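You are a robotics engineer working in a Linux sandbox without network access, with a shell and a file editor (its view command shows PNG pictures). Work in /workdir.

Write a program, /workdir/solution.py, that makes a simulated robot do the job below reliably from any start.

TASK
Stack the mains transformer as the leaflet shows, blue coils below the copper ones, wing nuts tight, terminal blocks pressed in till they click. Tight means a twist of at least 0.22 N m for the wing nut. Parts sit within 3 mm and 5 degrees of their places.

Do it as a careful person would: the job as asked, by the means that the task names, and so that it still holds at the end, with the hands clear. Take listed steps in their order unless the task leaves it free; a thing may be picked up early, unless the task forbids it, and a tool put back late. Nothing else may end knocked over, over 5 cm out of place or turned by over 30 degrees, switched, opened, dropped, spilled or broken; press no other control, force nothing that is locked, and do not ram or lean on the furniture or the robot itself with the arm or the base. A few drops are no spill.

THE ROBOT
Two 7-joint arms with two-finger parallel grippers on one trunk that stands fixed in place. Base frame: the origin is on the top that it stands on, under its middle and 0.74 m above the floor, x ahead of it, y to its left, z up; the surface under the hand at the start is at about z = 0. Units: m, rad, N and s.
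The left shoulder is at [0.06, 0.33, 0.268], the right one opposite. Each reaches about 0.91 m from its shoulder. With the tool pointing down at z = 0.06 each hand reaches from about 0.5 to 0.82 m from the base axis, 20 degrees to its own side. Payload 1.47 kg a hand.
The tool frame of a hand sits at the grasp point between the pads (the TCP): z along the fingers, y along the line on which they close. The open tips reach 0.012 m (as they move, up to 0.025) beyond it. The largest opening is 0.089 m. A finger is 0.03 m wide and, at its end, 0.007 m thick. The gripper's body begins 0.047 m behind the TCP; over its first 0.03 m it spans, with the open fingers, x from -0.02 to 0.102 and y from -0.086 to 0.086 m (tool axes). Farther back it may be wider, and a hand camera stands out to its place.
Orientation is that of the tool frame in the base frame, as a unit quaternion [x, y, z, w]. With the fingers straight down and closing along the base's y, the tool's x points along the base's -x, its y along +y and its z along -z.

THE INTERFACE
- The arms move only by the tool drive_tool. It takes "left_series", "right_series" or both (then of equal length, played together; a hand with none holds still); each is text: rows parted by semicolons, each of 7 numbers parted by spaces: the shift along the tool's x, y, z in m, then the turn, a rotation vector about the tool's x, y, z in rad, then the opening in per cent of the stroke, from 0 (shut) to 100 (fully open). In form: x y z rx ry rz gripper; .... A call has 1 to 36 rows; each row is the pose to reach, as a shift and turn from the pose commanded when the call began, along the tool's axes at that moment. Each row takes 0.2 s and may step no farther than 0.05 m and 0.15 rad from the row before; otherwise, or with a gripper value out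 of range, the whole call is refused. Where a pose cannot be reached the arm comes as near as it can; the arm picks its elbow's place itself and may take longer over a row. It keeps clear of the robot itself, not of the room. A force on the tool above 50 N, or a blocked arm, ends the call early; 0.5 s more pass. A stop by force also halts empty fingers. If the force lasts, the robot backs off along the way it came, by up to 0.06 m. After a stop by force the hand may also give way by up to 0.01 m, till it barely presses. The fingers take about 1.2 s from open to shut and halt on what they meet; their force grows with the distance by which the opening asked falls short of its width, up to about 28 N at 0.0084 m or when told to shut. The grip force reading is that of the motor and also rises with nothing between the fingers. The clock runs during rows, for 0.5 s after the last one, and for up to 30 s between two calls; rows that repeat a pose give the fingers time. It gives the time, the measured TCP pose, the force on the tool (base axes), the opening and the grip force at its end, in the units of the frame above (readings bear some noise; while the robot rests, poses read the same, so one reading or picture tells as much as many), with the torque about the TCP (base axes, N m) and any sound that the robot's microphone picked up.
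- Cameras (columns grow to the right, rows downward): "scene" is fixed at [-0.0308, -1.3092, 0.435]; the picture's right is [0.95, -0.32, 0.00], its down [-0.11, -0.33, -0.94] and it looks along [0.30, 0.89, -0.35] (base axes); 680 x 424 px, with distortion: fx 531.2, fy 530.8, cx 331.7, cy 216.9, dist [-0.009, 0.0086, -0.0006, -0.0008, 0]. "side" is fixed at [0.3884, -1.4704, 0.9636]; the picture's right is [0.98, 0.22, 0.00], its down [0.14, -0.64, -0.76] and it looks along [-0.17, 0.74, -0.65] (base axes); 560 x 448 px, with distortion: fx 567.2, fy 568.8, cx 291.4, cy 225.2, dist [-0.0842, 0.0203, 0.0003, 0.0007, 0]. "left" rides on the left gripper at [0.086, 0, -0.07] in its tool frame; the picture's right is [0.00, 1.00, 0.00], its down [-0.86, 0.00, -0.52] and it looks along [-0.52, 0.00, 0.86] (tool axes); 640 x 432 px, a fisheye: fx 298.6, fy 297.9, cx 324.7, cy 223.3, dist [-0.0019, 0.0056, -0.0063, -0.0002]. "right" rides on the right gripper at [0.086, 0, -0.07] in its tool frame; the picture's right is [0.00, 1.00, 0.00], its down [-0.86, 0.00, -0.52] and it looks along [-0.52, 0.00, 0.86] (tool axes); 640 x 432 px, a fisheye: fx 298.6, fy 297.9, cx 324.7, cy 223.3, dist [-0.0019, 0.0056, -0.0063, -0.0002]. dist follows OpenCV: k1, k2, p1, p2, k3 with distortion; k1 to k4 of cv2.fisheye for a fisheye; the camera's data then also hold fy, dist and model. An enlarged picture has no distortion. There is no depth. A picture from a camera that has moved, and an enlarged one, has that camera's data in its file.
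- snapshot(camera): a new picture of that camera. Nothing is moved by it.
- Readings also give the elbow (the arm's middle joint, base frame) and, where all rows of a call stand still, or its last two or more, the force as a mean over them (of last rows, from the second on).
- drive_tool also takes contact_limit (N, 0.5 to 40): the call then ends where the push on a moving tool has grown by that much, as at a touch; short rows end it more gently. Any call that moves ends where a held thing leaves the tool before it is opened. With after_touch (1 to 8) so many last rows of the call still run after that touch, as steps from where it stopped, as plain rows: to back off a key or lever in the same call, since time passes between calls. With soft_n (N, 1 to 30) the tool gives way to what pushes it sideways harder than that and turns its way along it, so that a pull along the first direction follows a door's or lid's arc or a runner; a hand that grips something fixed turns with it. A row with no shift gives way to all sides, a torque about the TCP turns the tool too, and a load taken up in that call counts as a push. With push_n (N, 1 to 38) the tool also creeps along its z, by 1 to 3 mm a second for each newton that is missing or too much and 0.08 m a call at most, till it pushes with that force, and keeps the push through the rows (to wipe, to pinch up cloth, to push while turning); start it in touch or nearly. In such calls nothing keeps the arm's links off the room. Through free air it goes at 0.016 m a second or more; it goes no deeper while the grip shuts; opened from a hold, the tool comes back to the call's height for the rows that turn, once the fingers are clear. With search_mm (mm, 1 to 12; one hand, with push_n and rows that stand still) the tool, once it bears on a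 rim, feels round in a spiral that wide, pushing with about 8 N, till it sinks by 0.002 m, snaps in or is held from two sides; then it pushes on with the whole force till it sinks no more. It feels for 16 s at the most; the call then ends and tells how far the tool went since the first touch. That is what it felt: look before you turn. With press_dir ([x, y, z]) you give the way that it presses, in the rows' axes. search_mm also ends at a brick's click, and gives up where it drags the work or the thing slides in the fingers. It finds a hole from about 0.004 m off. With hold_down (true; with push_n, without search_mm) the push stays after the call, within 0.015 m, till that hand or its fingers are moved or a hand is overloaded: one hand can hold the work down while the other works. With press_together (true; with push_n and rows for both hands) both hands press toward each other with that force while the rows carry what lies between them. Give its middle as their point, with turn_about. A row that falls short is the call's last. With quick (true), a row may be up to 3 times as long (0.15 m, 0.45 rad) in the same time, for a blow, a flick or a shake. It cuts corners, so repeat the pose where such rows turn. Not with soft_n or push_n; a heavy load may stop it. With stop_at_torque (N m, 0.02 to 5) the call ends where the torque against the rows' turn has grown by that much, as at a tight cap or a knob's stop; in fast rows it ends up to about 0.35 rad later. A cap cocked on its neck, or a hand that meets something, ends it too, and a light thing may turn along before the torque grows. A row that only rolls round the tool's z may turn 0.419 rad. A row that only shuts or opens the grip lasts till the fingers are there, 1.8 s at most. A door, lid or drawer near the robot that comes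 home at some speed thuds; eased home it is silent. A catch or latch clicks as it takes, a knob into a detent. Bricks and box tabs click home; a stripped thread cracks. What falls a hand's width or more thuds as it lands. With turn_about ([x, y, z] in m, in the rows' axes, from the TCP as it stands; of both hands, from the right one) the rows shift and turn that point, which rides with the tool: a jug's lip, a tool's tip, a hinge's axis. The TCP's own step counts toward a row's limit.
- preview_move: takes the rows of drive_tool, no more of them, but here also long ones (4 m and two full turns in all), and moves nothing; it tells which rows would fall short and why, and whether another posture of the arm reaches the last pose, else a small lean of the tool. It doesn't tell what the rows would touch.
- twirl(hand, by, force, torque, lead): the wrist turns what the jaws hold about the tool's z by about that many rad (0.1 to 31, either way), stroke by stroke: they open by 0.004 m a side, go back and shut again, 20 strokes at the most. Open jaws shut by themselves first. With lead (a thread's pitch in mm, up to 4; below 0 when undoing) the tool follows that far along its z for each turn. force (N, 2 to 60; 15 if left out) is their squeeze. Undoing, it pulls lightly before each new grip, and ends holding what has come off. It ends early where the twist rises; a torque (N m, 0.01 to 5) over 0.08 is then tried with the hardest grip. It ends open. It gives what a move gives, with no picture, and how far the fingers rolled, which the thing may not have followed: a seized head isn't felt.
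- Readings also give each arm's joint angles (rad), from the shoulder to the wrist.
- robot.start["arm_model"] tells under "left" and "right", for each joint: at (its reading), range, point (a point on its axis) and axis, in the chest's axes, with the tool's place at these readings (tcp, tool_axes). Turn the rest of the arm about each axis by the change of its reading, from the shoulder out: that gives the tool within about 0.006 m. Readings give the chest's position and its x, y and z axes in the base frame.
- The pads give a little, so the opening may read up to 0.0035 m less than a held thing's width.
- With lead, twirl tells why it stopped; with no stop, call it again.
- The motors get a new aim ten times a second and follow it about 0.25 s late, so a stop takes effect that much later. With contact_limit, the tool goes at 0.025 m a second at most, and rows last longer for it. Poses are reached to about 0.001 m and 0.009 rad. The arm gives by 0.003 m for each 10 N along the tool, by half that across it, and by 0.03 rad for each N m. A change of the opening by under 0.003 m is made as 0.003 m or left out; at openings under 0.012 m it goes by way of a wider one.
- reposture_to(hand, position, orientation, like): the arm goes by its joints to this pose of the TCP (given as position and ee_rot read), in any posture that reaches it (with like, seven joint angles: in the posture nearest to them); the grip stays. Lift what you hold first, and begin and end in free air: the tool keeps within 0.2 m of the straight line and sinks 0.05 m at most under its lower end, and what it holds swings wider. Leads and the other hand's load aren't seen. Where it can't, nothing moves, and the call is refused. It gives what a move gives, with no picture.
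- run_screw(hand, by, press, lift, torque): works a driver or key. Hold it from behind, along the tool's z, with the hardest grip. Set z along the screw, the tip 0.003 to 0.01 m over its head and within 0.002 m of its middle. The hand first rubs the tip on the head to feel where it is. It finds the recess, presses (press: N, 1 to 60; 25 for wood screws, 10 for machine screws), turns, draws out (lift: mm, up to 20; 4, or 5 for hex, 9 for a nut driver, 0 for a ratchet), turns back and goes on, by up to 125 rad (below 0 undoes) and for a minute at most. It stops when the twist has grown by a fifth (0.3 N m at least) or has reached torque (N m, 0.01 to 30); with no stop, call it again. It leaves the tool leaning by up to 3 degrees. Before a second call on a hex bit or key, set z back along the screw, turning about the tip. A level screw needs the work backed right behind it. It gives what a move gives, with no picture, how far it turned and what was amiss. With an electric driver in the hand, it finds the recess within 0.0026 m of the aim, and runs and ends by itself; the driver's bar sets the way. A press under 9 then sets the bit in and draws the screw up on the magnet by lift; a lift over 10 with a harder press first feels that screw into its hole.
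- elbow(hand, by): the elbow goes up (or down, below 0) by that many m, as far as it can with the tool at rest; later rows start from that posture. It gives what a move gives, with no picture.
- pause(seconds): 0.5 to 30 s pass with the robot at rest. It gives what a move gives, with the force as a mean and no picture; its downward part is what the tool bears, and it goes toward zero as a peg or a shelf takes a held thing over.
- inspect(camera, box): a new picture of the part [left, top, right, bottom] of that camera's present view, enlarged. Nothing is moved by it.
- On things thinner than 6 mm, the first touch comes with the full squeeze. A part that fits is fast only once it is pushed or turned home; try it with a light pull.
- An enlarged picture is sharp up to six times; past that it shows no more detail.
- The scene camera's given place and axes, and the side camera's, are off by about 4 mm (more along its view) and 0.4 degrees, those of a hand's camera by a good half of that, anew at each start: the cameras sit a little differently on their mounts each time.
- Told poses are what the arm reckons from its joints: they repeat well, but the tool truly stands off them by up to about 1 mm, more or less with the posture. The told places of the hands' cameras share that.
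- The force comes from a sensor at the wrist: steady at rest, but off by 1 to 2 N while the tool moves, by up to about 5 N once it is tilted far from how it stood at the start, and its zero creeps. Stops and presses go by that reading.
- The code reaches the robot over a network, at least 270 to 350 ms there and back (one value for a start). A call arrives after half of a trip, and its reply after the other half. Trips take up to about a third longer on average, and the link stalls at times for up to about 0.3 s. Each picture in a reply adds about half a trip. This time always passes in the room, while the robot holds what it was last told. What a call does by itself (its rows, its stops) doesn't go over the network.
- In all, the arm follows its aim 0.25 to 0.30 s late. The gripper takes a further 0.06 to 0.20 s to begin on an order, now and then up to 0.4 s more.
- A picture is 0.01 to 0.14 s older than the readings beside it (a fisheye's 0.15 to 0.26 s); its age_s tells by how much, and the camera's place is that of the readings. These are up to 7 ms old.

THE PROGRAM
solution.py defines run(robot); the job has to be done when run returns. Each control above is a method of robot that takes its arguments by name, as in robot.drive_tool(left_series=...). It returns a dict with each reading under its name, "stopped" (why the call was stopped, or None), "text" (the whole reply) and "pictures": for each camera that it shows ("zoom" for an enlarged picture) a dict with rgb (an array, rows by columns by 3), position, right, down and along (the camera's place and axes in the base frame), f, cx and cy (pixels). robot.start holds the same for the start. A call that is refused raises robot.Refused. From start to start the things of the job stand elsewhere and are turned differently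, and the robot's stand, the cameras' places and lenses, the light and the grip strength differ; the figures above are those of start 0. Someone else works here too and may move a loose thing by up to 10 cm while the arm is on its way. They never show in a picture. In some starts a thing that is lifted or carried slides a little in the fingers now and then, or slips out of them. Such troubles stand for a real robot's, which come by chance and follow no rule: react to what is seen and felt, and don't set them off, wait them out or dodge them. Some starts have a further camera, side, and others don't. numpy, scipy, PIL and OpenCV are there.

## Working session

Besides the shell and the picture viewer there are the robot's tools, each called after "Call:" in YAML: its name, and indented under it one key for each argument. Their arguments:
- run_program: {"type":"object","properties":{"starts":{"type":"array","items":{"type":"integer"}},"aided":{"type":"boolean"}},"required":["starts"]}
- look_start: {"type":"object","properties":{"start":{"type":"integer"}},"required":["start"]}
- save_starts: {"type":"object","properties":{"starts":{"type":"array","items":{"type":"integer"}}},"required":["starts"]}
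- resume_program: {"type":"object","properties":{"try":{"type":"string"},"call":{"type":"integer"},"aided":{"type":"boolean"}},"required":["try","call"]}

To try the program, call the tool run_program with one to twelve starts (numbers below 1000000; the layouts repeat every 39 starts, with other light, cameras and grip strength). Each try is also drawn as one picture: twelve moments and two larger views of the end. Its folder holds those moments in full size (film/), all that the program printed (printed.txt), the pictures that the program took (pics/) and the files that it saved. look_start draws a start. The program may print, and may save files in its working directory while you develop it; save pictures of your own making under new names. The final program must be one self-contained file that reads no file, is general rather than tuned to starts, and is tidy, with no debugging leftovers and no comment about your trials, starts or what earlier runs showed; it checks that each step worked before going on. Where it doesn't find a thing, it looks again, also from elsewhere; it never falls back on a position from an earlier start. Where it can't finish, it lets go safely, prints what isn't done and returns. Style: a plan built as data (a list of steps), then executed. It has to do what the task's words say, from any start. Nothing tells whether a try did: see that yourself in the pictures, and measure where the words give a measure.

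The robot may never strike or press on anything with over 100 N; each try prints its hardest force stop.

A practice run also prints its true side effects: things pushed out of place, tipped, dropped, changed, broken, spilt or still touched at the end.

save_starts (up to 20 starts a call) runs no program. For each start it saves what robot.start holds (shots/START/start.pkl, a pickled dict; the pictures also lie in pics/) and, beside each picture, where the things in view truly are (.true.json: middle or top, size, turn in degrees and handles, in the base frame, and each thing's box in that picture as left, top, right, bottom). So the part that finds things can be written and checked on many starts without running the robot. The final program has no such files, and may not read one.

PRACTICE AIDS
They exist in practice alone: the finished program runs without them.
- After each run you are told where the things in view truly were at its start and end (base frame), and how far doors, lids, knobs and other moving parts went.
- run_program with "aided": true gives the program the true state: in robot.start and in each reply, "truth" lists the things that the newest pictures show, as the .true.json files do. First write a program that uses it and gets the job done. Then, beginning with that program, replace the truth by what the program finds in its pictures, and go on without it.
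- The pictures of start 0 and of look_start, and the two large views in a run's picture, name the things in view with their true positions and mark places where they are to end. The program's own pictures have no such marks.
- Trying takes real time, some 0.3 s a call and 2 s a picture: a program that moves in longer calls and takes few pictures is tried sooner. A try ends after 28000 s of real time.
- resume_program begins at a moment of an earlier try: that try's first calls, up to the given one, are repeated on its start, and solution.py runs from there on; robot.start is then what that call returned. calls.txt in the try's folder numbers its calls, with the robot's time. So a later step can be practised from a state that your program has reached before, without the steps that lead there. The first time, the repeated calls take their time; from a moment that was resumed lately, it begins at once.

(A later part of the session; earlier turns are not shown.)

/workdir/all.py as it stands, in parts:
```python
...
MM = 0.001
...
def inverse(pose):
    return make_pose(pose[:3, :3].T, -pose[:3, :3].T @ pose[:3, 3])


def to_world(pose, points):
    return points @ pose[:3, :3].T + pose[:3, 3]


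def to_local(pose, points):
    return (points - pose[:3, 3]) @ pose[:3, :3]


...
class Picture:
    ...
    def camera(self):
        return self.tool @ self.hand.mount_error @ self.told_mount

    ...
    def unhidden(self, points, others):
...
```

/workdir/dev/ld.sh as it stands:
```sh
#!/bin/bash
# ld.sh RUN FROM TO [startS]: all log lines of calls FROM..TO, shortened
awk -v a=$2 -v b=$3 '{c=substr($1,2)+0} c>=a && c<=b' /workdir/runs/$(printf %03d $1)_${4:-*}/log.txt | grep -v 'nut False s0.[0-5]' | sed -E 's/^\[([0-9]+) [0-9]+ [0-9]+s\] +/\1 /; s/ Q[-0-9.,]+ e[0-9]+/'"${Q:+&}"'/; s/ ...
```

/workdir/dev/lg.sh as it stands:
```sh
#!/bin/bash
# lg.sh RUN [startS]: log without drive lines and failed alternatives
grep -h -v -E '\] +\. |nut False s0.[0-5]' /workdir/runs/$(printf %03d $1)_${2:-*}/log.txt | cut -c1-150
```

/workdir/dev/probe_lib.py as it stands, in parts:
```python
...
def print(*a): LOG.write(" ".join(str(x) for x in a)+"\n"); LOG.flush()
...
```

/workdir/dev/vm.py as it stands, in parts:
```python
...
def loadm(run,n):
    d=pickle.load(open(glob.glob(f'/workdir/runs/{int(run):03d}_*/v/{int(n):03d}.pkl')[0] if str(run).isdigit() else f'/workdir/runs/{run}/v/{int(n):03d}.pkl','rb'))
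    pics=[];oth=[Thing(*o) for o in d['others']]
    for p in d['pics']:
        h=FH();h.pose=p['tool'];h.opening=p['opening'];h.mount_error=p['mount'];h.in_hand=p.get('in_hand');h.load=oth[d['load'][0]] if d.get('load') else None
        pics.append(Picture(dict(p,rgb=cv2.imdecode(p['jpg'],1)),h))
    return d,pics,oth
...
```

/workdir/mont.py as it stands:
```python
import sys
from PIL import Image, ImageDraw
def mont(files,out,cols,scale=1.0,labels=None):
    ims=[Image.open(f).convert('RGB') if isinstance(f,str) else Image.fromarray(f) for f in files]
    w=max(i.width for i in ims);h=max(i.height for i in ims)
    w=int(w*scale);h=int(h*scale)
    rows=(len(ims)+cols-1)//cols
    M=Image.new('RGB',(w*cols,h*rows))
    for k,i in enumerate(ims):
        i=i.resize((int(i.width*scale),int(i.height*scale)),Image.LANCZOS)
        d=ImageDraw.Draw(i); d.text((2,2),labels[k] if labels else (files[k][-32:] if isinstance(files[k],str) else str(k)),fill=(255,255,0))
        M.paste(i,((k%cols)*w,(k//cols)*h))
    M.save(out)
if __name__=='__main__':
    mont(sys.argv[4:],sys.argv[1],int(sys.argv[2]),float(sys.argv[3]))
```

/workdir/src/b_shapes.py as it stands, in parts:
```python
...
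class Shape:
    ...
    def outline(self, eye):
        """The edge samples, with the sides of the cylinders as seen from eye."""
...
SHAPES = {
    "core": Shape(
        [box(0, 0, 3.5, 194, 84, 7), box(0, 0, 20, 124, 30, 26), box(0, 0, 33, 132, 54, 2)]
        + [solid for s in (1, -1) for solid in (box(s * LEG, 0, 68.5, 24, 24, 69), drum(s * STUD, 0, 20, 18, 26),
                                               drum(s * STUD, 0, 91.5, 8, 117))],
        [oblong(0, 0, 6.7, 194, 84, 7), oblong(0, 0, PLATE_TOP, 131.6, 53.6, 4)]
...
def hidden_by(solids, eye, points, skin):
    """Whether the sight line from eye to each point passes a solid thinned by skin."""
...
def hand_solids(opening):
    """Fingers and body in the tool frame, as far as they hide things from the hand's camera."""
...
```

```bash
cd /workdir; for s in 9 11 12 13; do echo "== $s"; bash dev/lg.sh 37 start$s | grep -E 'TROUBLE|LEG sleeve' | cut -c1-150; done
```

```text
== 9
[192 492 602s] TROUBLE in take : the fingers did not close on the blue coil
[202 515 611s] TROUBLE in take : the blue coil is not where it was
[375 909 925s] TROUBLE in take : the copper coil slipped from the fingers
[468 1114 1098s] LEG sleeve (451.6 -492.5 57.0 y-0.0 t0.0) right w15 (451.6 -492.5 110.8 h-30 l0) -> (430.2 -230.7 133.6 h16 l-0) last 2.6s
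[565 1261 1239s] TROUBLE in swing : the right arm finds no way there
[573 1280 1250s] LEG sleeve (220.2 -7.6 47.0 y90.0 t0.0) right w15 (220.2 -7.6 100.8 h60 l0) -> (429.9 -231.1 133.0 h-13 l0) last 2.9s
[630 1373 1316s] TROUBLE in measure_load : the sleeve is not seen in the fingers
[641 1390 1324s] TROUBLE in put : the sleeve is not seen where it was put
[668 1454 1376s] LEG sleeve (249.9 141.6 7.3 y149.4 t2.3) left w15 (227.6 103.8 28.4 h-121 l-32) -> (418.5 -211.3 122.5 h-59 l60) last 11.9s
[700 1538 1413s] LEG sleeve (409.1 -605.7 57.0 y0.0 t0.0) right w15 (409.1 -605.7 110.8 h-45 l-0) -> (318.3 -347.8 133.4 h1 l0) last 1.2s
[775 1665 1509s] LEG sleeve (458.6 -368.8 47.0 y30.0 t0.0) right w15 (458.6 -368.8 100.8 h-0 l-0) -> (317.8 -348.0 133.4 h-29 l-0) last 1.9s
[914 1946 1658s] TROUBLE in measure_load : the nut is not seen in the fingers
[927 1962 1666s] TROUBLE in measure_load : the nut is not seen in the fingers
[932 1974 1671s] TROUBLE in measure_load : the nut is not seen in the fingers
[937 1982 1675s] TROUBLE in measure_load : the nut is not seen in the fingers
[942 1989 1678s] TROUBLE in measure_load : the nut is not seen in the fingers
[943 1991 1679s] TROUBLE in deliver : the nut cannot be set down
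== 11
[343 796 743s] LEG sleeve (385.9 -201.1 57.0 y-0.0 t0.0) left w15 (385.9 -201.1 110.8 h-60 l0) -> (309.4 42.6 133.5 h-53 l-0) last 14.8s
[371 861 781s] LEG sleeve (400.7 -320.4 57.0 y-0.0 t0.0) right w15 (400.7 -320.4 110.8 h-0 l-0) -> (329.7 -117.8 133.8 h37 l0) last 5.1s
[443 965 857s] TROUBLE in swing : the right arm finds no way there
[456 988 868s] TROUBLE in put : the sleeve is not seen where it was put
[483 1062 935s] LEG sleeve (452.4 184.5 7.5 y152.6 t0.0) left w15 (474.7 227.5 26.8 h-117 l60) -> (321.0 -135.9 127.8 h-113 l-30) last 14.9s
[727 1612 1360s] TROUBLE in swing : the right arm finds no way there
[733 1631 1373s] TROUBLE in measure_holder : the core is not seen where it was
== 12
[170 438 575s] TROUBLE in take : the fingers did not close on the blue coil
[180 456 585s] TROUBLE in take : the blue coil is not where it was
[192 478 592s] TROUBLE in swing : the left arm finds no way there
[208 484 601s] TROUBLE in swing : the left arm finds no way there
[423 955 938s] LEG sleeve (359.5 -403.6 57.0 y-0.0 t0.0) right w15 (359.5 -403.6 110.8 h-15 l0) -> (297.4 -265.5 133.5 h17 l-0) last 9.7s
[450 1006 973s] LEG sleeve (367.6 -524.0 57.0 y0.0 t0.0) right w15 (367.6 -524.0 110.8 h-30 l-0) -> (455.5 -301.5 133.7 h2 l-0) last 3.5s
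[506 1094 1042s] LEG sleeve (460.8 -423.0 47.0 y30.0 t0.0) right w15 (460.8 -423.0 100.8 h-15 l-0) -> (455.2 -302.1 133.6 h32 l0) last 1.4s
[550 1180 1090s] TROUBLE in measure_holder : the core is not seen where it was
[557 1189 1096s] TROUBLE in measure_holder : the core is not seen where it was
[582 1239 1120s] TROUBLE in swing : the bar slipped from the fingers
[626 1355 1199s] TROUBLE in swing : the bar slipped from the fingers
[760 1700 1416s] TROUBLE in seek : a bar is nowhere to be seen
== 13
[240 572 660s] TROUBLE in swing : the blue coil slipped from the fingers
[468 1085 1044s] LEG sleeve (441.0 -276.6 57.0 y-0.0 t0.0) right w15 (441.0 -276.6 110.8 h15 l0) -> (449.7 -71.9 133.2 h37 l-0) last 5.1s
[529 1181 1113s] TROUBLE in put : the sleeve is not seen where it was put
[554 1242 1168s] TROUBLE in first_leg : no hand can take the sleeve to its place
```

```bash
cd /workdir; W=140 bash dev/ld.sh 37 468 556 start13 | grep -v preview | cut -c1-140 | head -110
```

```text
468 measure#68 yoke True s1.02 (369.0 -81.7 114.6 y7.1 t0.2) moved [-0.29  0.25  0.02] 0.0deg
468 LEG sleeve (441.0 -276.6 57.0 y-0.0 t0.0) right w15 (441.0 -276.6 110.8 h15 l0) -> (449.7 -71.9 133.2 h37 l-0) last 5.1s
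470 . r 10  (453.6 -125.4 286.0 h37 l-0) op 47.7 g0 F [-0.3, -0.5, -0.4] Tz -0.01  
473 . r 7  (399.2 -54.4 284.4 h37 l-0) op 47.7 g0 F [-0.4, -0.5, -0.3] Tz 0.0  
474 measure#69 core True s0.91 (369.3 -82.8 -0.4 y7.1 t0.2) moved [ 0.15 -0.53 -0.36] 0.2deg
476 . r 11  (440.0 -276.8 181.3 h15 l0) op 26.6 g0 F [-0.5, -0.5, -0.5] Tz 0.0  
477 measure#70 sleeve True s1.21 (441.7 -275.6 57.0 y-0.0 t0.0) moved [ 0.68  1.02 -0.  ] 0.1deg
478 . r 2  (442.1 -275.3 155.3 h15 l0) op 26.6 g0 F [-0.4, -0.5, -0.2] Tz 0.0  
479 . r 15 {'cl': 3} (441.9 -275.4 115.3 h15 l0) op 26.3 g0 F [-0.2, -0.5, -0.4] Tz -0.01  
480 . r 6 {'cl': 2} (442.2 -275.6 110.7 h15 l0) op 26.6 g0 F [-0.5, -0.4, -0.5] Tz -0.01  
481 . r 2  (442.2 -275.6 110.8 h15 l0) op 14.4 g26 F [-0.4, -0.4, -0.5] Tz -0.01  
482 . r 2  (442.1 -275.7 151.7 h15 l0) op 14.1 g14 F [-0.3, -0.6, -0.5] Tz -0.01  
484 . r 10  (449.7 -71.3 262.3 h37 l0) op 14.1 g26 F [-0.4, -0.7, -0.4] Tz -0.01  
485 measure#71 sleeve True s0.66 (448.7 -72.4 209.4 y22.2 t0.8) moved [-0.64 -0.71  0.86] 0.7deg
485 measure#72 sleeve True s0.78 (439.3 -79.7 201.3 y21.9 t12.3) moved [-9.39 -7.29 -8.1 ] 11.6deg
485 LOAD sleeve SLID [-12.84   0.3    7.23] [-0.2  12.25  0.02]
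486 measure#73 core True s0.90 (369.4 -82.9 -0.3 y7.1 t0.2) moved [ 0.04 -0.04 -0.33] 0.2deg
488 . r 6  (470.5 -57.1 265.8 h37 l-12) op 14.1 g26 F [-0.3, -0.5, -0.3] Tz -0.01  
489 measure#74 sleeve True s0.85 (452.8 -71.0 211.4 y22.0 t2.6) moved [2.98 2.28 2.31] 2.5deg
489 LOAD sleeve SLID [ 3.17 -0.01 -3.06] [ 0.64 -2.45 -0.12]
490 measure#75 core True s0.92 (369.4 -82.8 -0.4 y7.1 t0.2) moved [ 0.    0.09 -0.37] 0.2deg
491 . r 2  (464.7 -59.5 264.0 h37 l-10) op 14.1 g26 F [0.0, -0.3, -0.4] Tz -0.01  
492 measure#76 sleeve True s0.82 (449.4 -72.3 208.3 y22.1 t0.5) moved [-0.11 -0.25 -0.27] 0.4deg
492 LOAD sleeve held [-0.07  0.17 -0.06] [-0.24 -0.02  0.04]
493 measure#77 core True s0.92 (369.4 -82.9 -0.2 y7.1 t0.2) moved [ 0.01 -0.07 -0.25] 0.2deg
494 . r 19 {'cl': 6} (465.4 -60.0 247.7 h37 l-10) op 14.1 g26 F [-0.7, -0.8, 2.8] Tz -0.01  
495 . r 2 {'cl': 6} (465.3 -60.0 247.1 h37 l-10) op 14.1 g26 F [-1.2, -1.0, 2.2] Tz 0.0  
496 . r 25 {'cl': 7} (465.7 -59.8 236.0 h37 l-10) op 14.1 g26 F [-0.2, 0.1, -0.8] Tz -0.01 stop 6 (right)
497 . r 25 {'cl': 7} (465.7 -59.9 235.7 h37 l-10) op 14.1 g26 F [-0.6, -0.5, -0.3] Tz -0.02 stop 4 (right)
498 . r 25 {'cl': 3} (465.6 -59.9 236.0 h37 l-10) op 14.1 g26 F [-0.1, -0.5, -0.3] Tz -0.01 stop 3 (right)
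499 . r 25 {'cl': 3} (465.7 -59.9 236.1 h37 l-10) op 14.1 g26 F [-0.5, -0.6, -0.1] Tz 0.0 stop 3 (right)
500 . r 3  (465.2 -59.9 287.2 h37 l-10) op 14.1 g26 F [-0.6, -0.6, -0.3] Tz -0.01  
502 . r 6  (452.7 -127.1 285.6 h37 l0) op 14.1 g26 F [-0.2, -0.7, -0.3] Tz 0.0  
505 . r 7  (398.1 -54.5 285.8 h37 l-0) op 14.1 g26 F [-0.4, -1.0, -0.5] Tz -0.01  
506 measure#78 core True s0.88 (369.3 -82.9 -1.4 y7.1 t0.2) moved [-0.12 -0.09 -1.39] 0.2deg
508 . r 7  (466.0 -60.2 263.4 h37 l-10) op 14.1 g26 F [-0.6, -0.6, -0.4] Tz -0.01  
509 measure#79 sleeve True s0.74 (450.2 -73.2 209.1 y22.1 t0.6) moved [-0.56 -0.33  1.07] 0.8deg
509 measure#80 sleeve True s0.83 (451.3 -72.3 209.5 y22.1 t2.0) moved [1.12 0.91 0.46] 1.5deg
509 LOAD sleeve SLID [ 0.53 -0.11 -1.64] [ 0.54 -2.09 -0.08]
510 measure#81 core True s0.91 (369.4 -82.9 -1.2 y7.1 t0.2) moved [ 0.09  0.01 -1.24] 0.2deg
511 . r 2  (461.8 -61.3 262.8 h37 l-8) op 14.1 g26 F [-0.1, -0.4, -0.4] Tz 0.0  
512 measure#82 sleeve True s0.78 (449.8 -71.8 208.8 y22.0 t0.3) moved [1.06 0.52 0.58] 0.5deg
512 measure#83 sleeve True s0.78 (450.3 -71.5 209.4 y22.0 t0.6) moved [0.48 0.37 0.57] 0.3deg
512 LOAD sleeve held [0.32 0.28 0.23] [-0.23  0.04  0.03]
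513 measure#84 core True s0.91 (369.3 -82.8 -1.5 y7.1 t0.2) moved [-0.05  0.11 -1.49] 0.2deg
514 . r 20 {'cl': 6} (462.2 -61.4 244.8 h37 l-8) op 14.1 g26 F [-1.1, -1.0, 0.0] Tz -0.01  
515 . r 25 {'cl': 7} (462.7 -61.0 234.6 h37 l-8) op 14.1 g26 F [-0.4, -1.0, -0.2] Tz 0.0 stop 6 (right)
516 . r 25 {'cl': 7} (463.0 -60.7 234.5 h37 l-8) op 14.1 g25 F [-1.0, -1.2, 0.1] Tz -0.01 stop 4 (right)
517 . r 25 {'cl': 3} (462.9 -60.9 234.6 h37 l-8) op 14.1 g26 F [-0.8, -0.7, 0.0] Tz -0.01 stop 3 (right)
518 . r 25 {'cl': 3} (463.0 -60.9 234.8 h37 l-8) op 14.1 g26 F [-0.8, -0.8, 0.0] Tz -0.01 stop 3 (right)
519 . r 3  (462.3 -61.0 286.2 h37 l-8) op 14.1 g25 F [-0.3, -0.7, -0.1] Tz -0.01  
519 > put
521 . r 10  (450.8 50.7 113.0 h45 l-8) op 14.1 g26 F [-0.5, -0.7, -0.2] Tz -0.01  
522 measure#85 sleeve True s0.71 (439.5 37.3 59.1 y30.2 t1.0) moved [ 0.11 -0.55  0.61] 1.2deg
522 measure#86 sleeve True s0.70 (439.6 37.3 59.1 y30.2 t1.1) moved [ 0.09 -0.01  0.02] 0.1deg
522 LOAD sleeve held [-0.88  0.54 -0.67] [-0.49 -0.18  0.06]
523 . r 2  (452.5 51.2 113.5 h45 l-8) op 14.1 g26 F [-0.3, -0.8, -0.2] Tz -0.02  
524 measure#87 sleeve True s0.80 (440.9 38.0 59.4 y30.0 t1.0) moved [-0.16 -0.43  0.43] 1.1deg
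524 measure#88 sleeve True s0.80 (440.9 37.9 59.4 y30.0 t1.0) moved [-0.02 -0.02 -0.04] 0.0deg
524 LOAD sleeve held [-0.88  0.21 -0.67] [-0.36 -0.18  0.05]
525 . r 15 {'cl': 3} (451.9 51.1 100.7 h45 l-8) op 14.1 g26 F [-0.3, -0.5, 0.4] Tz -0.01 stop 15 (right)
526 . r 2  (451.8 51.0 100.7 h45 l-7) op 21.1 g0 F [-0.6, -0.7, 0.2] Tz -0.01  
527 . r 2  (452.1 50.4 135.7 h45 l-7) op 21.1 g0 F [-0.4, -0.8, 0.0] Tz -0.02  
528 . r 2  (452.3 50.8 135.7 h45 l-8) op 39.2 g0 F [-0.1, -0.7, -0.2] Tz -0.01  
529 measure#89 sleeve False s0.19 (440.0 37.6 47.0 y30.0 t0.0) moved [0. 0. 0.] 0.0deg
529 TROUBLE in put : the sleeve is not seen where it was put
529 > seek
531 . r 21  (383.2 24.0 320.1 h158 l-0) op 39.2 g0 F [-0.3, -0.7, 0.0] Tz -0.01  
534 . r 17  (416.5 42.5 334.3 h84 l26) op 39.2 g0 F [-0.3, -0.9, 0.2] Tz -0.03  
537 . r 19  (445.6 17.1 419.4 h10 l0) op 39.2 g0 F [-0.2, -1.1, 0.1] Tz -0.01  
540 . r 15  (427.5 -18.3 315.7 h-65 l-8) op 39.2 g0 F [-0.1, -0.8, 0.0] Tz -0.02  
541 SEARCH#90 sleeve [440.    37.57  80.  ] 4 views
543 . r 36  (443.5 44.6 210.3 h159 l0) op 39.2 g0 F [-0.4, -0.9, 0.0] Tz -0.01  
545 . elbow r  {'hand': 'right', 'by': 0.2} (443.6 44.5 210.3 h159 l0) op 39.2 g0 F [0.0, -0.6, 0.1] Tz -0.01  {'right hand out of reach, ap
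547 . r 17  (442.8 44.8 209.6 h84 l26) op 39.2 g0 F [-0.3, -0.9, 0.2] Tz -0.02  
550 . r 19  (444.3 44.6 309.9 h10 l-0) op 39.2 g0 F [-0.4, -0.6, 0.0] Tz -0.01  
553 . r 15  (442.9 43.9 209.7 h-65 l-8) op 39.2 g0 F [-0.1, -0.8, -0.1] Tz -0.01  
554 LOCATE#91 sleeve guess (472.1 72.4 12.4 y-41.7 t0.0) -> (473.1 70.9 8.2 y135.9 t0.0) slant 0 s0.95 4 views 1s None
554 TROUBLE in first_leg : no hand can take the sleeve to its place
554 > withdraw
556 . r 36  (185.2 -648.0 359.9 h-68 l-0) op 39.2 g0 F [-0.1, -0.6, -0.1] Tz -0.01  
556 END
```

```bash
cd /workdir; cat dev/vm.py; python3 dev/vm.py runs/037_start13 71 72 74 76 82 88; ls pics/m1.png
```

```text
from off import *
def loadm(run,n):
    d=pickle.load(open(glob.glob(f'/workdir/runs/{int(run):03d}_*/v/{int(n):03d}.pkl')[0] if str(run).isdigit() else f'/workdir/runs/{run}/v/{int(n):03d}.pkl','rb'))
    pics=[];oth=[Thing(*o) for o in d['others']]
    for p in d['pics']:
        h=FH();h.pose=p['tool'];h.opening=p['opening'];h.mount_error=p['mount'];h.in_hand=p.get('in_hand');h.load=oth[d['load'][0]] if d.get('load') else None
        pics.append(Picture(dict(p,rgb=cv2.imdecode(p['jpg'],1)),h))
    return d,pics,oth
if __name__=='__main__':
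    ims=[]
    for n in sys.argv[2:]:
        d,pics,oth=loadm(sys.argv[1],n)
        ims+=[draw(p,[Thing(d['kind'],d['after'])],oth) for p in pics]
    mont(ims,'/workdir/pics/m1.png',min(3,len(ims)),.8 if len(ims)>2 else 1)
pics/m1.pngTraceback (most recent call last):
  File "/workdir/dev/vm.py", line 12, in <module>
    d,pics,oth=loadm(sys.argv[1],n)
               ~~~~~^^^^^^^^^^^^^^^
  File "/workdir/dev/vm.py", line 3, in loadm
    d=pickle.load(open(glob.glob(f'/workdir/runs/{int(run):03d}_*/v/{int(n):03d}.pkl')[0] if str(run).isdigit() else f'/workdir/runs/{run}/v/{int(n):03d}.pkl','rb'))
                  ~~~~^^^^^^^^^^^^^^^^^^^^^^^^^^^^^^^^^^^^^^^^^^^^^^^^^^^^^^^^^^^^^^^^^^^^^^^^^^^^^^^^^^^^^^^^^^^^^^^^^^^^^^^^^^^^^^^^^^^^^^^^^^^^^^^^^^^^^^^^^^^^^^
FileNotFoundError: [Errno 2] No such file or directory: '/workdir/runs/runs/037_start13/v/071.pkl'
```

```bash
cd /workdir; python3 dev/vm.py 037_start13 71 72 74 76 82 88 && echo ok
```

```text
ok
```

View /workdir/pics/m1.png

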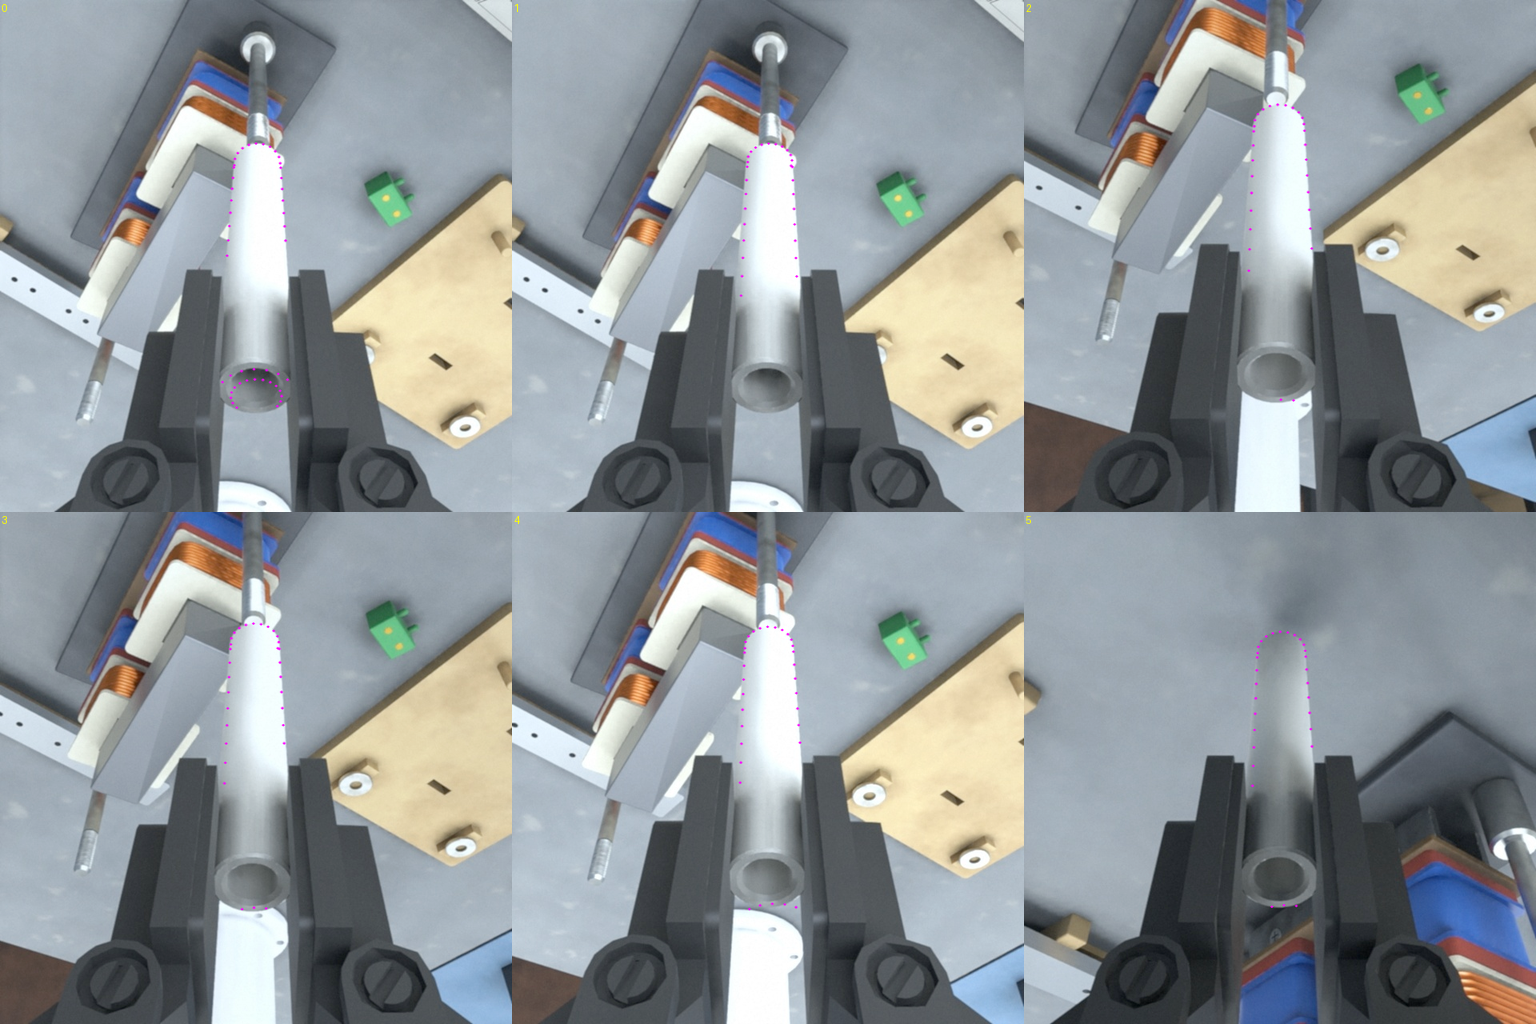

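```bash
cd /workdir/dev; cat off.py; cat > t20.py <<'E'
from vm import *
for n in (71,72,74):
    d,pics,oth=loadm('037_start13',n);p=pics[0];sh=SHAPES['sleeve'];pose=d['after']
    print(n,(inverse(p.tool)@pose).round(4))
    eye=to_local(pose,p.camera[:3,3]);e=sh.outline(eye)
    h1=hidden_by(sh.solids,eye,e[:,:3],.45*MM);P=to_world(pose,e[:,:3])
    h2=hidden_by(hand_solids(p.opening),to_local(p.tool,p.camera[:3,3]),to_local(p.tool,P),-.8*MM)
    print(''.join('S' if a else 'H' if b else '.' if c else 'o' for a,b,c in zip(h1,h2,p.unhidden(P,oth))))
E
python3 t20.py
```

```text
import sys,pickle,time;sys.path+=['/workdir','/workdir/dev']
import glob
src=''.join(open(f).read() for f in sorted(glob.glob('/workdir/src/*.py')))
exec(compile(src,'/workdir/all.py','exec')); open('/workdir/all.py','w').write(src)
from mont import mont
np.set_printoptions(suppress=True,precision=2,linewidth=200)
class FH:
    mount_error=np.eye(4);load=None
def load(f,hand=None):
    h=hand or FH();out=[]
    for d in pickle.load(open(f,'rb')):
        h.pose=make_pose(d['R'],d['p']);h.opening=d['opening']
        if 'mount' in d: h.mount_error=d['mount']
        p=Picture(d,h);p.tag=d['tag'];out.append(p)
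    return out
def draw(pic,things,others=(),k=1,gam=.8,crop=None):
    im=cv2.resize((255*(pic.image/255)**gam).astype(np.uint8),None,fx=k,fy=k,interpolation=cv2.INTER_CUBIC)
    for t in things:
        e=pic.visible_edges(t.shape,t.pose,[o for o in others if o is not t])
        for u in (pic.project(to_world(t.pose,e[:,:3]))+.5)*k-.5: cv2.circle(im,(int(u[0]*16),int(u[1]*16)),16,(255,0,255),-1,cv2.LINE_AA,4)
    return im
NAMES={'transformer core':'core','iron yoke':'yoke','clamp bar':'bar','fibre spacer':'spacer','primary coil':'blue coil','secondary coil':'copper coil','stud sleeve':'sleeve','steel washer':'washer','wing nut':'nut'}
def desc(T): return '%.1f %.1f %.1f yaw %.1f'%(*(T[:3,3]*1e3),math.degrees(math.atan2(T[1,0],T[0,0])))
import json
from PIL import Image
MOUNT=make_pose(np.stack([[0,1,0],[-0.8572,0,-0.515],[-0.515,0,0.8572]],1),(0.086,0,-0.07))
def runpic(d,n,hand=None,opening=0.0887,mount=None):
    f=glob.glob(f'/workdir/runs/{d}/pics/{n:03d}_*.json')[0];j=json.load(open(f));j['rgb']=np.array(Image.open(f[:-4]+'png').convert('RGB'))
    h=hand or FH();h.opening=opening
    R=Rotation.from_matrix(np.stack([j['right'],j['down'],j['along']],1)).as_matrix()
    h.pose=make_pose(R,j['position'])@inverse(MOUNT if mount is None else mount)
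    return Picture(j,h)
def state(d,call=None):
    f=sorted(glob.glob(f'/workdir/runs/{d}/v/state*.pkl'))[0] if call is None else f'/workdir/runs/{d}/v/state{call:04d}.pkl'
    st=pickle.load(open(f,'rb'));return [Thing(k,p) for k,p,*_ in st['things']],st
71 [[ 0.97  0.26 -0.01 -0.  ]
 [ 0.26 -0.97 -0.    0.  ]
 [-0.01 -0.   -1.    0.05]
 [ 0.    0.    0.    1.  ]]
.....HHHHHHHHHHHHH...........HHHHH.............SSSSSSSSS....SSSSSSSSSSSSSSSSSSSS.......HHHHHHH........HHHHHH
72 [[ 0.94  0.25 -0.21 -0.01]
 [ 0.26 -0.97 -0.    0.  ]
 [-0.21 -0.05 -0.98  0.06]
 [ 0.    0.    0.    1.  ]]
HHHHHHHHHHHHHHHHHHHHHHHHHHHHHHHHHHHHHHHH.......SSSSSSSS.....SSSSSSSSSSSSSSSSSSSS........HHHHHH.........HHHHH
74 [[ 0.95  0.25 -0.17 -0.01]
 [ 0.26 -0.97  0.01  0.  ]
 [-0.16 -0.05 -0.99  0.06]
 [ 0.    0.    0.    1.  ]]
..HHHHHHHHHHHHHHHHHHHHHHHHHHHHHHHHHHHHHH.......SSSSSSSSS....SSSSSSSSSSSSSSSSSSSS........HHHHHH.........HHHHH
```

```bash
cd /workdir; for s in 9 11 12; do echo "== $s"; bash dev/lg.sh 37 start$s | grep -E 'sleeve' | grep -E 'LOAD|LEG' | sed -E 's/^\[([0-9]+) [0-9]+ [0-9]+s\] +/\1 /' | cut -c1-120; done; echo; grep -h "SLID" runs/03[3-7]*/log.txt | sed -E 's/^\[([0-9]+) [0-9]+ [0-9]+s\] +/\1 /' | grep -v sleeve | cut -c1-100
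```

```text
== 9
468 LEG sleeve (451.6 -492.5 57.0 y-0.0 t0.0) right w15 (451.6 -492.5 110.8 h-30 l0) -> (430.2 -230.7 133.6 h16 l-0) las
485 LOAD sleeve SLID [-11.48  -0.38   4.79] [-0.52 12.89  0.06]
489 LOAD sleeve SLID [  5.83   0.17 -11.27] [-0.18 -1.1   0.04]
493 LOAD sleeve SLID [1.2  0.39 3.04] [ 0.1  -4.21 -0.02]
524 LOAD sleeve SLID [-12.16  -0.13 -11.34] [  0.09 -14.99   0.  ]
528 LOAD sleeve SLID [10.83 -0.19 -5.1 ] [ 0.6  -9.04  0.13]
532 LOAD sleeve SLID [-3.53  0.16 12.24] [ 0.12 -7.33  0.04]
549 LOAD sleeve SLID [-11.96   0.41   1.98] [ -0.2  -12.5   -0.12]
568 LOAD sleeve held [ 0.29 -0.05  0.26] [-0.01  0.05 -0.  ]
573 LEG sleeve (220.2 -7.6 47.0 y90.0 t0.0) right w15 (220.2 -7.6 100.8 h60 l0) -> (429.9 -231.1 133.0 h-13 l0) last 2.9
590 LOAD sleeve SLID [-0.85 -0.3  -1.46] [ 0.87  0.48 -0.01]
593 LOAD sleeve SLID [-11.77   0.03   7.79] [-0.43 12.28  0.05]
597 LOAD sleeve held [-0.18 -0.14 -0.13] [-0.28 -0.01  0.06]
614 LOAD sleeve SLID [-2.34 -0.07  1.92] [-0.51 -3.12  0.1 ]
617 LOAD sleeve held [-0.1  -0.15 -0.08] [-0.22  0.01  0.04]
634 LOAD sleeve SLID [-2.87  0.49 -1.45] [-0.87 -2.9   0.13]
636 LOAD sleeve held [ 0.1  -0.16  0.07] [ 0.18  0.   -0.02]
668 LEG sleeve (249.9 141.6 7.3 y149.4 t2.3) left w15 (227.6 103.8 28.4 h-121 l-32) -> (418.5 -211.3 122.5 h-59 l60) las
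689 LOAD sleeve SLID [ 1.08  0.03 -0.1 ] [0.08 2.32 0.12]
692 LOAD sleeve held [0.14 0.46 0.14] [0.01 0.12 0.02]
700 LEG sleeve (409.1 -605.7 57.0 y0.0 t0.0) right w15 (409.1 -605.7 110.8 h-45 l-0) -> (318.3 -347.8 133.4 h1 l0) last 
721 LOAD sleeve SLID [-7.18  0.01 -5.26] [ 0.15 12.71 -0.02]
725 LOAD sleeve SLID [2.2  0.12 1.06] [ 0.04 -4.29 -0.01]
728 LOAD sleeve SLID [ 2.86  0.17 -0.19] [ 0.39 -3.26 -0.05]
749 LOAD sleeve SLID [ 1.88 -0.17 -1.81] [-0.11  1.87  0.01]
752 LOAD sleeve held [0.11 0.4  0.08] [-0.16  0.04  0.02]
769 LOAD sleeve held [0.62 0.41 0.42] [-0.4   0.44  0.05]
775 LEG sleeve (458.6 -368.8 47.0 y30.0 t0.0) right w15 (458.6 -368.8 100.8 h-0 l-0) -> (317.8 -348.0 133.4 h-29 l-0) la
792 LOAD sleeve held [-0.37 -0.42 -0.23] [ 0.6  -0.37  0.  ]
== 11
343 LEG sleeve (385.9 -201.1 57.0 y-0.0 t0.0) left w15 (385.9 -201.1 110.8 h-60 l0) -> (309.4 42.6 133.5 h-53 l-0) last 
362 LOAD sleeve held [-0.01  0.38  0.02] [-0.26 -0.53 -0.  ]
371 LEG sleeve (400.7 -320.4 57.0 y-0.0 t0.0) right w15 (400.7 -320.4 110.8 h-0 l-0) -> (329.7 -117.8 133.8 h37 l0) last
390 LOAD sleeve SLID [-13.72   0.52   3.41] [-0.18 18.01  0.03]
394 LOAD sleeve SLID [0.77 0.16 0.39] [ 0.76 -1.94 -0.23]
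397 LOAD sleeve SLID [-1.75  0.1   2.48] [-0.19  1.28  0.05]
413 LOAD sleeve SLID [-5.59  0.01 10.06] [ 0.15 -3.44 -0.04]
417 LOAD sleeve held [-0.08  0.06 -0.06] [ 0.18 -0.04 -0.04]
446 LOAD sleeve SLID [-11.86   0.     0.2 ] [ 0.03  1.04 -0.01]
449 LOAD sleeve SLID [ 2.1  -0.12  0.32] [ 0.76 -4.18 -0.17]
451 LOAD sleeve held [ 0.08 -0.22  0.06] [ 0.14  0.01 -0.03]
483 LEG sleeve (452.4 184.5 7.5 y152.6 t0.0) left w15 (474.7 227.5 26.8 h-117 l60) -> (321.0 -135.9 127.8 h-113 l-30) la
500 LOAD sleeve SLID [-0.86 -0.21 -0.88] [ 0.   -0.97 -0.  ]
503 LOAD sleeve held [-0.06 -0.05 -0.05] [-0.    0.02  0.  ]
== 12
423 LEG sleeve (359.5 -403.6 57.0 y-0.0 t0.0) right w15 (359.5 -403.6 110.8 h-15 l0) -> (297.4 -265.5 133.5 h17 l-0) las
440 LOAD sleeve held [-0.3   0.2  -0.19] [-0.28 -0.59 -0.  ]
450 LEG sleeve (367.6 -524.0 57.0 y0.0 t0.0) right w15 (367.6 -524.0 110.8 h-30 l-0) -> (455.5 -301.5 133.7 h2 l-0) last
467 LOAD sleeve SLID [-9.64  0.07  0.59] [ 0.14 11.65 -0.02]
471 LOAD sleeve SLID [ 3.22 -0.18 -0.54] [-0.22 -4.04  0.04]
474 LOAD sleeve held [ 0.17 -0.02  0.12] [-0.06 -0.12  0.01]
490 LOAD sleeve held [-0.08  0.04 -0.07] [-0.2   0.06  0.03]
500 LOAD sleeve held [0.24 0.72 0.17] [-0.59  0.17  0.08]
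506 LEG sleeve (460.8 -423.0 47.0 y30.0 t0.0) right w15 (460.8 -423.0 100.8 h-15 l-0) -> (455.2 -302.1 133.6 h32 l0) las
523 LOAD sleeve held [-0.55  0.23 -0.37] [-0.02 -0.38  0.  ]

67 LOAD spacer SLID [-0.78  1.2   2.37] [ 0.01 -4.75 -0.98]
70 LOAD spacer SLID [-0.7   0.1   1.27] [ 0.52  4.96 -0.14]
114 LOAD spacer SLID [-1.22 -0.    2.03] [-0.25 -5.67 -0.03]
191 LOAD spacer SLID [-1.83  1.84  2.34] [-0.23  2.89 -0.13]
205 LOAD spacer SLID [0.93 0.   2.7 ] [0.08 0.   0.02]
811 LOAD terminal SLID [-2.18  0.12  1.67] [-0.06 -2.71 -0.03]
843 LOAD terminal SLID [ 4.23  0.79 -6.33] [ 0.26 -0.56  0.1 ]
289 LOAD spacer SLID [ 1.98  0.49 -0.97] [-0.08  1.9  -0.06]
292 LOAD spacer SLID [-2.16 -0.46  0.54] [ 0.09 -1.43  0.23]
907 LOAD terminal SLID [ 2.04  0.11 -3.07] [ 0.05  1.26 -0.07]
186 LOAD blue coil SLID [0.3  0.26 5.52] [0.08 0.63 0.15]
240 LOAD blue coil SLID [-0.38  0.03  6.42] [0.05 0.   0.02]
140 LOAD spacer SLID [ 0.29 -0.33  1.99] [-0.08 -0.18  0.05]
385 LOAD copper coil SLID [ 0.6  -0.35  6.71] [-0.1  -0.33  0.01]
319 LOAD copper coil SLID [-0.95  0.11  2.97] [-0.05  0.77 -0.25]
866 LOAD terminal SLID [-0.39 -0.17  2.64] [-0.03  0.32 -0.13]
466 LOAD bar SLID [ 0.25 -0.12  4.34] [-0.03  0.05 -0.03]
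125 LOAD blue coil SLID [ 0.88 -0.2   6.8 ] [-0.08 -0.2   0.04]
293 LOAD spacer SLID [-0.12  0.21  2.81] [ 0.64 -0.29 -0.  ]
430 LOAD copper coil SLID [0.1  0.04 3.68] [-0.02 -0.28  0.19]
433 LOAD copper coil SLID [0.2  0.35 7.48] [ 0.22 -2.39 -0.22]
```

```bash
cd /workdir; W=130 bash dev/ld.sh 37 890 932 start9 | grep -v preview | head -60
```

```text
890 . r 2  (318.7 -347.3 210.4 h-29 l-0) op 48.4 g0 F [-0.2, 0.2, 0.3] Tz 0.0  
891 measure#156 washer True s0.90 (317.6 -347.0 135.8 y1.3 t0.0) moved [-0.77  0.51 -0.  ] 0.0deg
891 LEG nut (169.2 -137.5 8.0 y-156.1 t0.0) right w39 (168.4 -135.5 28.2 h114 l-15) -> (434.9 -210.7 157.9 h-104 l75) last 11.0s
892 . elbow r  {'hand': 'right', 'by': 0.2} (318.6 -347.4 210.3 h-29 l-0) op 48.4 g0 F [-0.4, -0.3, 0.5] Tz 0.0  {'right hand out 
894 . r 33  (422.3 -71.1 202.4 h-104 l75) op 48.4 g0 F [-1.2, 0.0, -0.7] Tz 0.12  
896 . elbow r  {'hand': 'right', 'by': 0.2} (422.3 -71.1 202.5 h-103 l75) op 48.4 g0 F [-1.1, 0.0, -0.5] Tz 0.1  {'right hand out 
898 . r 6  (488.1 -87.0 202.9 h-104 l75) op 48.4 g0 F [-1.3, 0.2, -0.5] Tz 0.14  
899 measure#157 core True s0.69 (375.6 -288.5 -0.6 y46.3 t0.1) moved [ 1.36  0.28 -0.55] 0.1deg
900 . elbow r  {'hand': 'right', 'by': 0.2} (488.1 -87.0 202.7 h-104 l75) op 48.4 g0 F [-1.0, 0.2, -0.4] Tz 0.1  {'right hand out 
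902 . r 36  (182.1 -26.9 115.6 h84 l-0) op 51.2 g0 F [-0.3, -0.1, 0.5] Tz 0.0  
903 . r 8  (168.3 -135.5 98.3 h114 l-15) op 51.2 g0 F [-0.4, 0.4, 0.2] Tz 0.0  
904 measure#158 nut True s0.80 (169.3 -137.2 8.0 y-156.3 t0.0) moved [0.06 0.29 0.  ] 0.3deg
904 measure#160 nut True s0.66 (169.1 -137.3 8.0 y-153.5 t18.3) moved [-0.12  0.16  0.  ] 2.6deg
905 . r 2  (167.9 -135.5 73.1 h113 l-15) op 51.2 g0 F [-0.1, 0.2, 0.0] Tz 0.0  
906 . r 15 {'cl': 3} (168.5 -135.5 32.5 h114 l-15) op 51.2 g0 F [-0.4, 0.2, 0.3] Tz 0.01  
907 . r 6 {'cl': 2} (168.5 -135.5 28.1 h114 l-15) op 51.2 g0 F [-0.5, 0.5, 0.0] Tz 0.01  
908 . r 2  (168.5 -135.5 28.2 h114 l-15) op 38.9 g28 F [-0.5, -0.1, 0.6] Tz 0.01  
909 . r 2  (168.3 -135.3 67.9 h114 l-15) op 38.4 g28 F [-0.2, 0.3, -0.2] Tz -0.01  
909 > put
910 . elbow r  {'hand': 'right', 'by': 0.2} (168.4 -135.4 67.9 h114 l-15) op 38.4 g28 F [-0.2, 0.1, 0.2] Tz 0.0  {'right hand out 
912 . r 36  (413.5 -131.9 164.0 h-100 l41) op 38.4 g28 F [-0.6, 0.3, -0.4] Tz 0.03  
913 . r 7  (436.4 -210.4 173.3 h-103 l75) op 38.4 g28 F [-1.3, 0.4, -0.5] Tz 0.15  
914 TROUBLE in measure_load : the nut is not seen in the fingers
915 . r 2  (435.2 -210.4 196.7 h-103 l75) op 38.4 g28 F [-1.0, 0.0, -0.8] Tz 0.08  
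916 . elbow r  {'hand': 'right', 'by': 0.2} (436.5 -210.4 196.8 h-103 l75) op 38.4 g28 F [-1.0, 0.1, -0.5] Tz 0.1  {'right hand ou
918 . r 7  (423.6 -70.7 203.5 h-103 l75) op 36.7 g28 F [-1.1, 0.5, -0.6] Tz 0.12  
920 . elbow r  {'hand': 'right', 'by': 0.2} (424.0 -71.0 203.4 h-104 l75) op 36.7 g28 F [-1.1, 0.4, -0.6] Tz 0.11  {'right hand ou
922 . r 6  (489.4 -88.1 203.6 h-104 l75) op 36.7 g27 F [-1.3, 0.1, -0.7] Tz 0.13  
923 measure#163 core True s0.69 (375.5 -289.1 -0.9 y46.5 t0.1) moved [-0.16 -0.59 -0.94] 0.2deg
923 > put
924 . elbow r  {'hand': 'right', 'by': 0.2} (489.6 -87.7 203.5 h-104 l75) op 36.7 g28 F [-1.2, 0.4, -0.5] Tz 0.12  {'right hand ou
926 . r 8  (435.9 -211.0 173.6 h-104 l75) op 36.7 g28 F [-1.1, 0.5, -0.7] Tz 0.12  
927 TROUBLE in measure_load : the nut is not seen in the fingers
928 . r 2  (436.4 -210.9 197.0 h-104 l75) op 36.7 g28 F [-1.2, 0.2, -0.8] Tz 0.13  
928 > put
929 . elbow r  {'hand': 'right', 'by': 0.2} (436.2 -210.9 196.8 h-104 l75) op 36.7 g28 F [-1.2, 0.3, -0.4] Tz 0.13  {'right hand o
931 . r 31  (461.1 -370.9 40.5 h-60 l-15) op 36.7 g28 F [0.1, 0.1, 0.7] Tz 0.02  
932 TROUBLE in measure_load : the nut is not seen in the fingers
```

```bash
cd /workdir; grep -E 'measure#16[1-9]' runs/037_start9/log.txt | cut -c1-140; python3 dev/vm.py 037_start9 161 164 166 && echo ok
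```

```text
[914 1946 1658s]   measure#161 nut False s0.33 (431.7 -230.0 171.4 y-13.5 t0.0) moved [0. 0. 0.] 0.0deg
[914 1946 1658s]   measure#162 nut False s0.46 (431.7 -230.0 171.4 y-13.5 t0.0) moved [0. 0. 0.] 0.0deg
[923 1957 1663s]   measure#163 core True s0.69 (375.5 -289.1 -0.9 y46.5 t0.1) moved [-0.16 -0.59 -0.94] 0.2deg
[927 1962 1666s]   measure#164 nut False s0.27 (431.1 -230.6 171.6 y-13.6 t0.2) moved [0. 0. 0.] 0.0deg
[927 1962 1666s]   measure#165 nut False s0.41 (431.1 -230.6 171.6 y-13.6 t0.2) moved [0. 0. 0.] 0.0deg
[932 1974 1671s]   measure#166 nut False s0.21 (460.2 -369.4 20.3 y30.0 t0.4) moved [0. 0. 0.] 0.0deg
[932 1974 1671s]   measure#167 nut False s0.40 (460.2 -369.4 20.3 y30.0 t0.4) moved [0. 0. 0.] 0.0deg
[937 1982 1675s]   measure#168 nut False s0.09 (501.1 -669.0 19.0 y59.9 t0.2) moved [0. 0. 0.] 0.0deg
[937 1982 1675s]   measure#169 nut False s0.36 (501.1 -669.0 19.0 y59.9 t0.2) moved [0. 0. 0.] 0.0deg
ok
```

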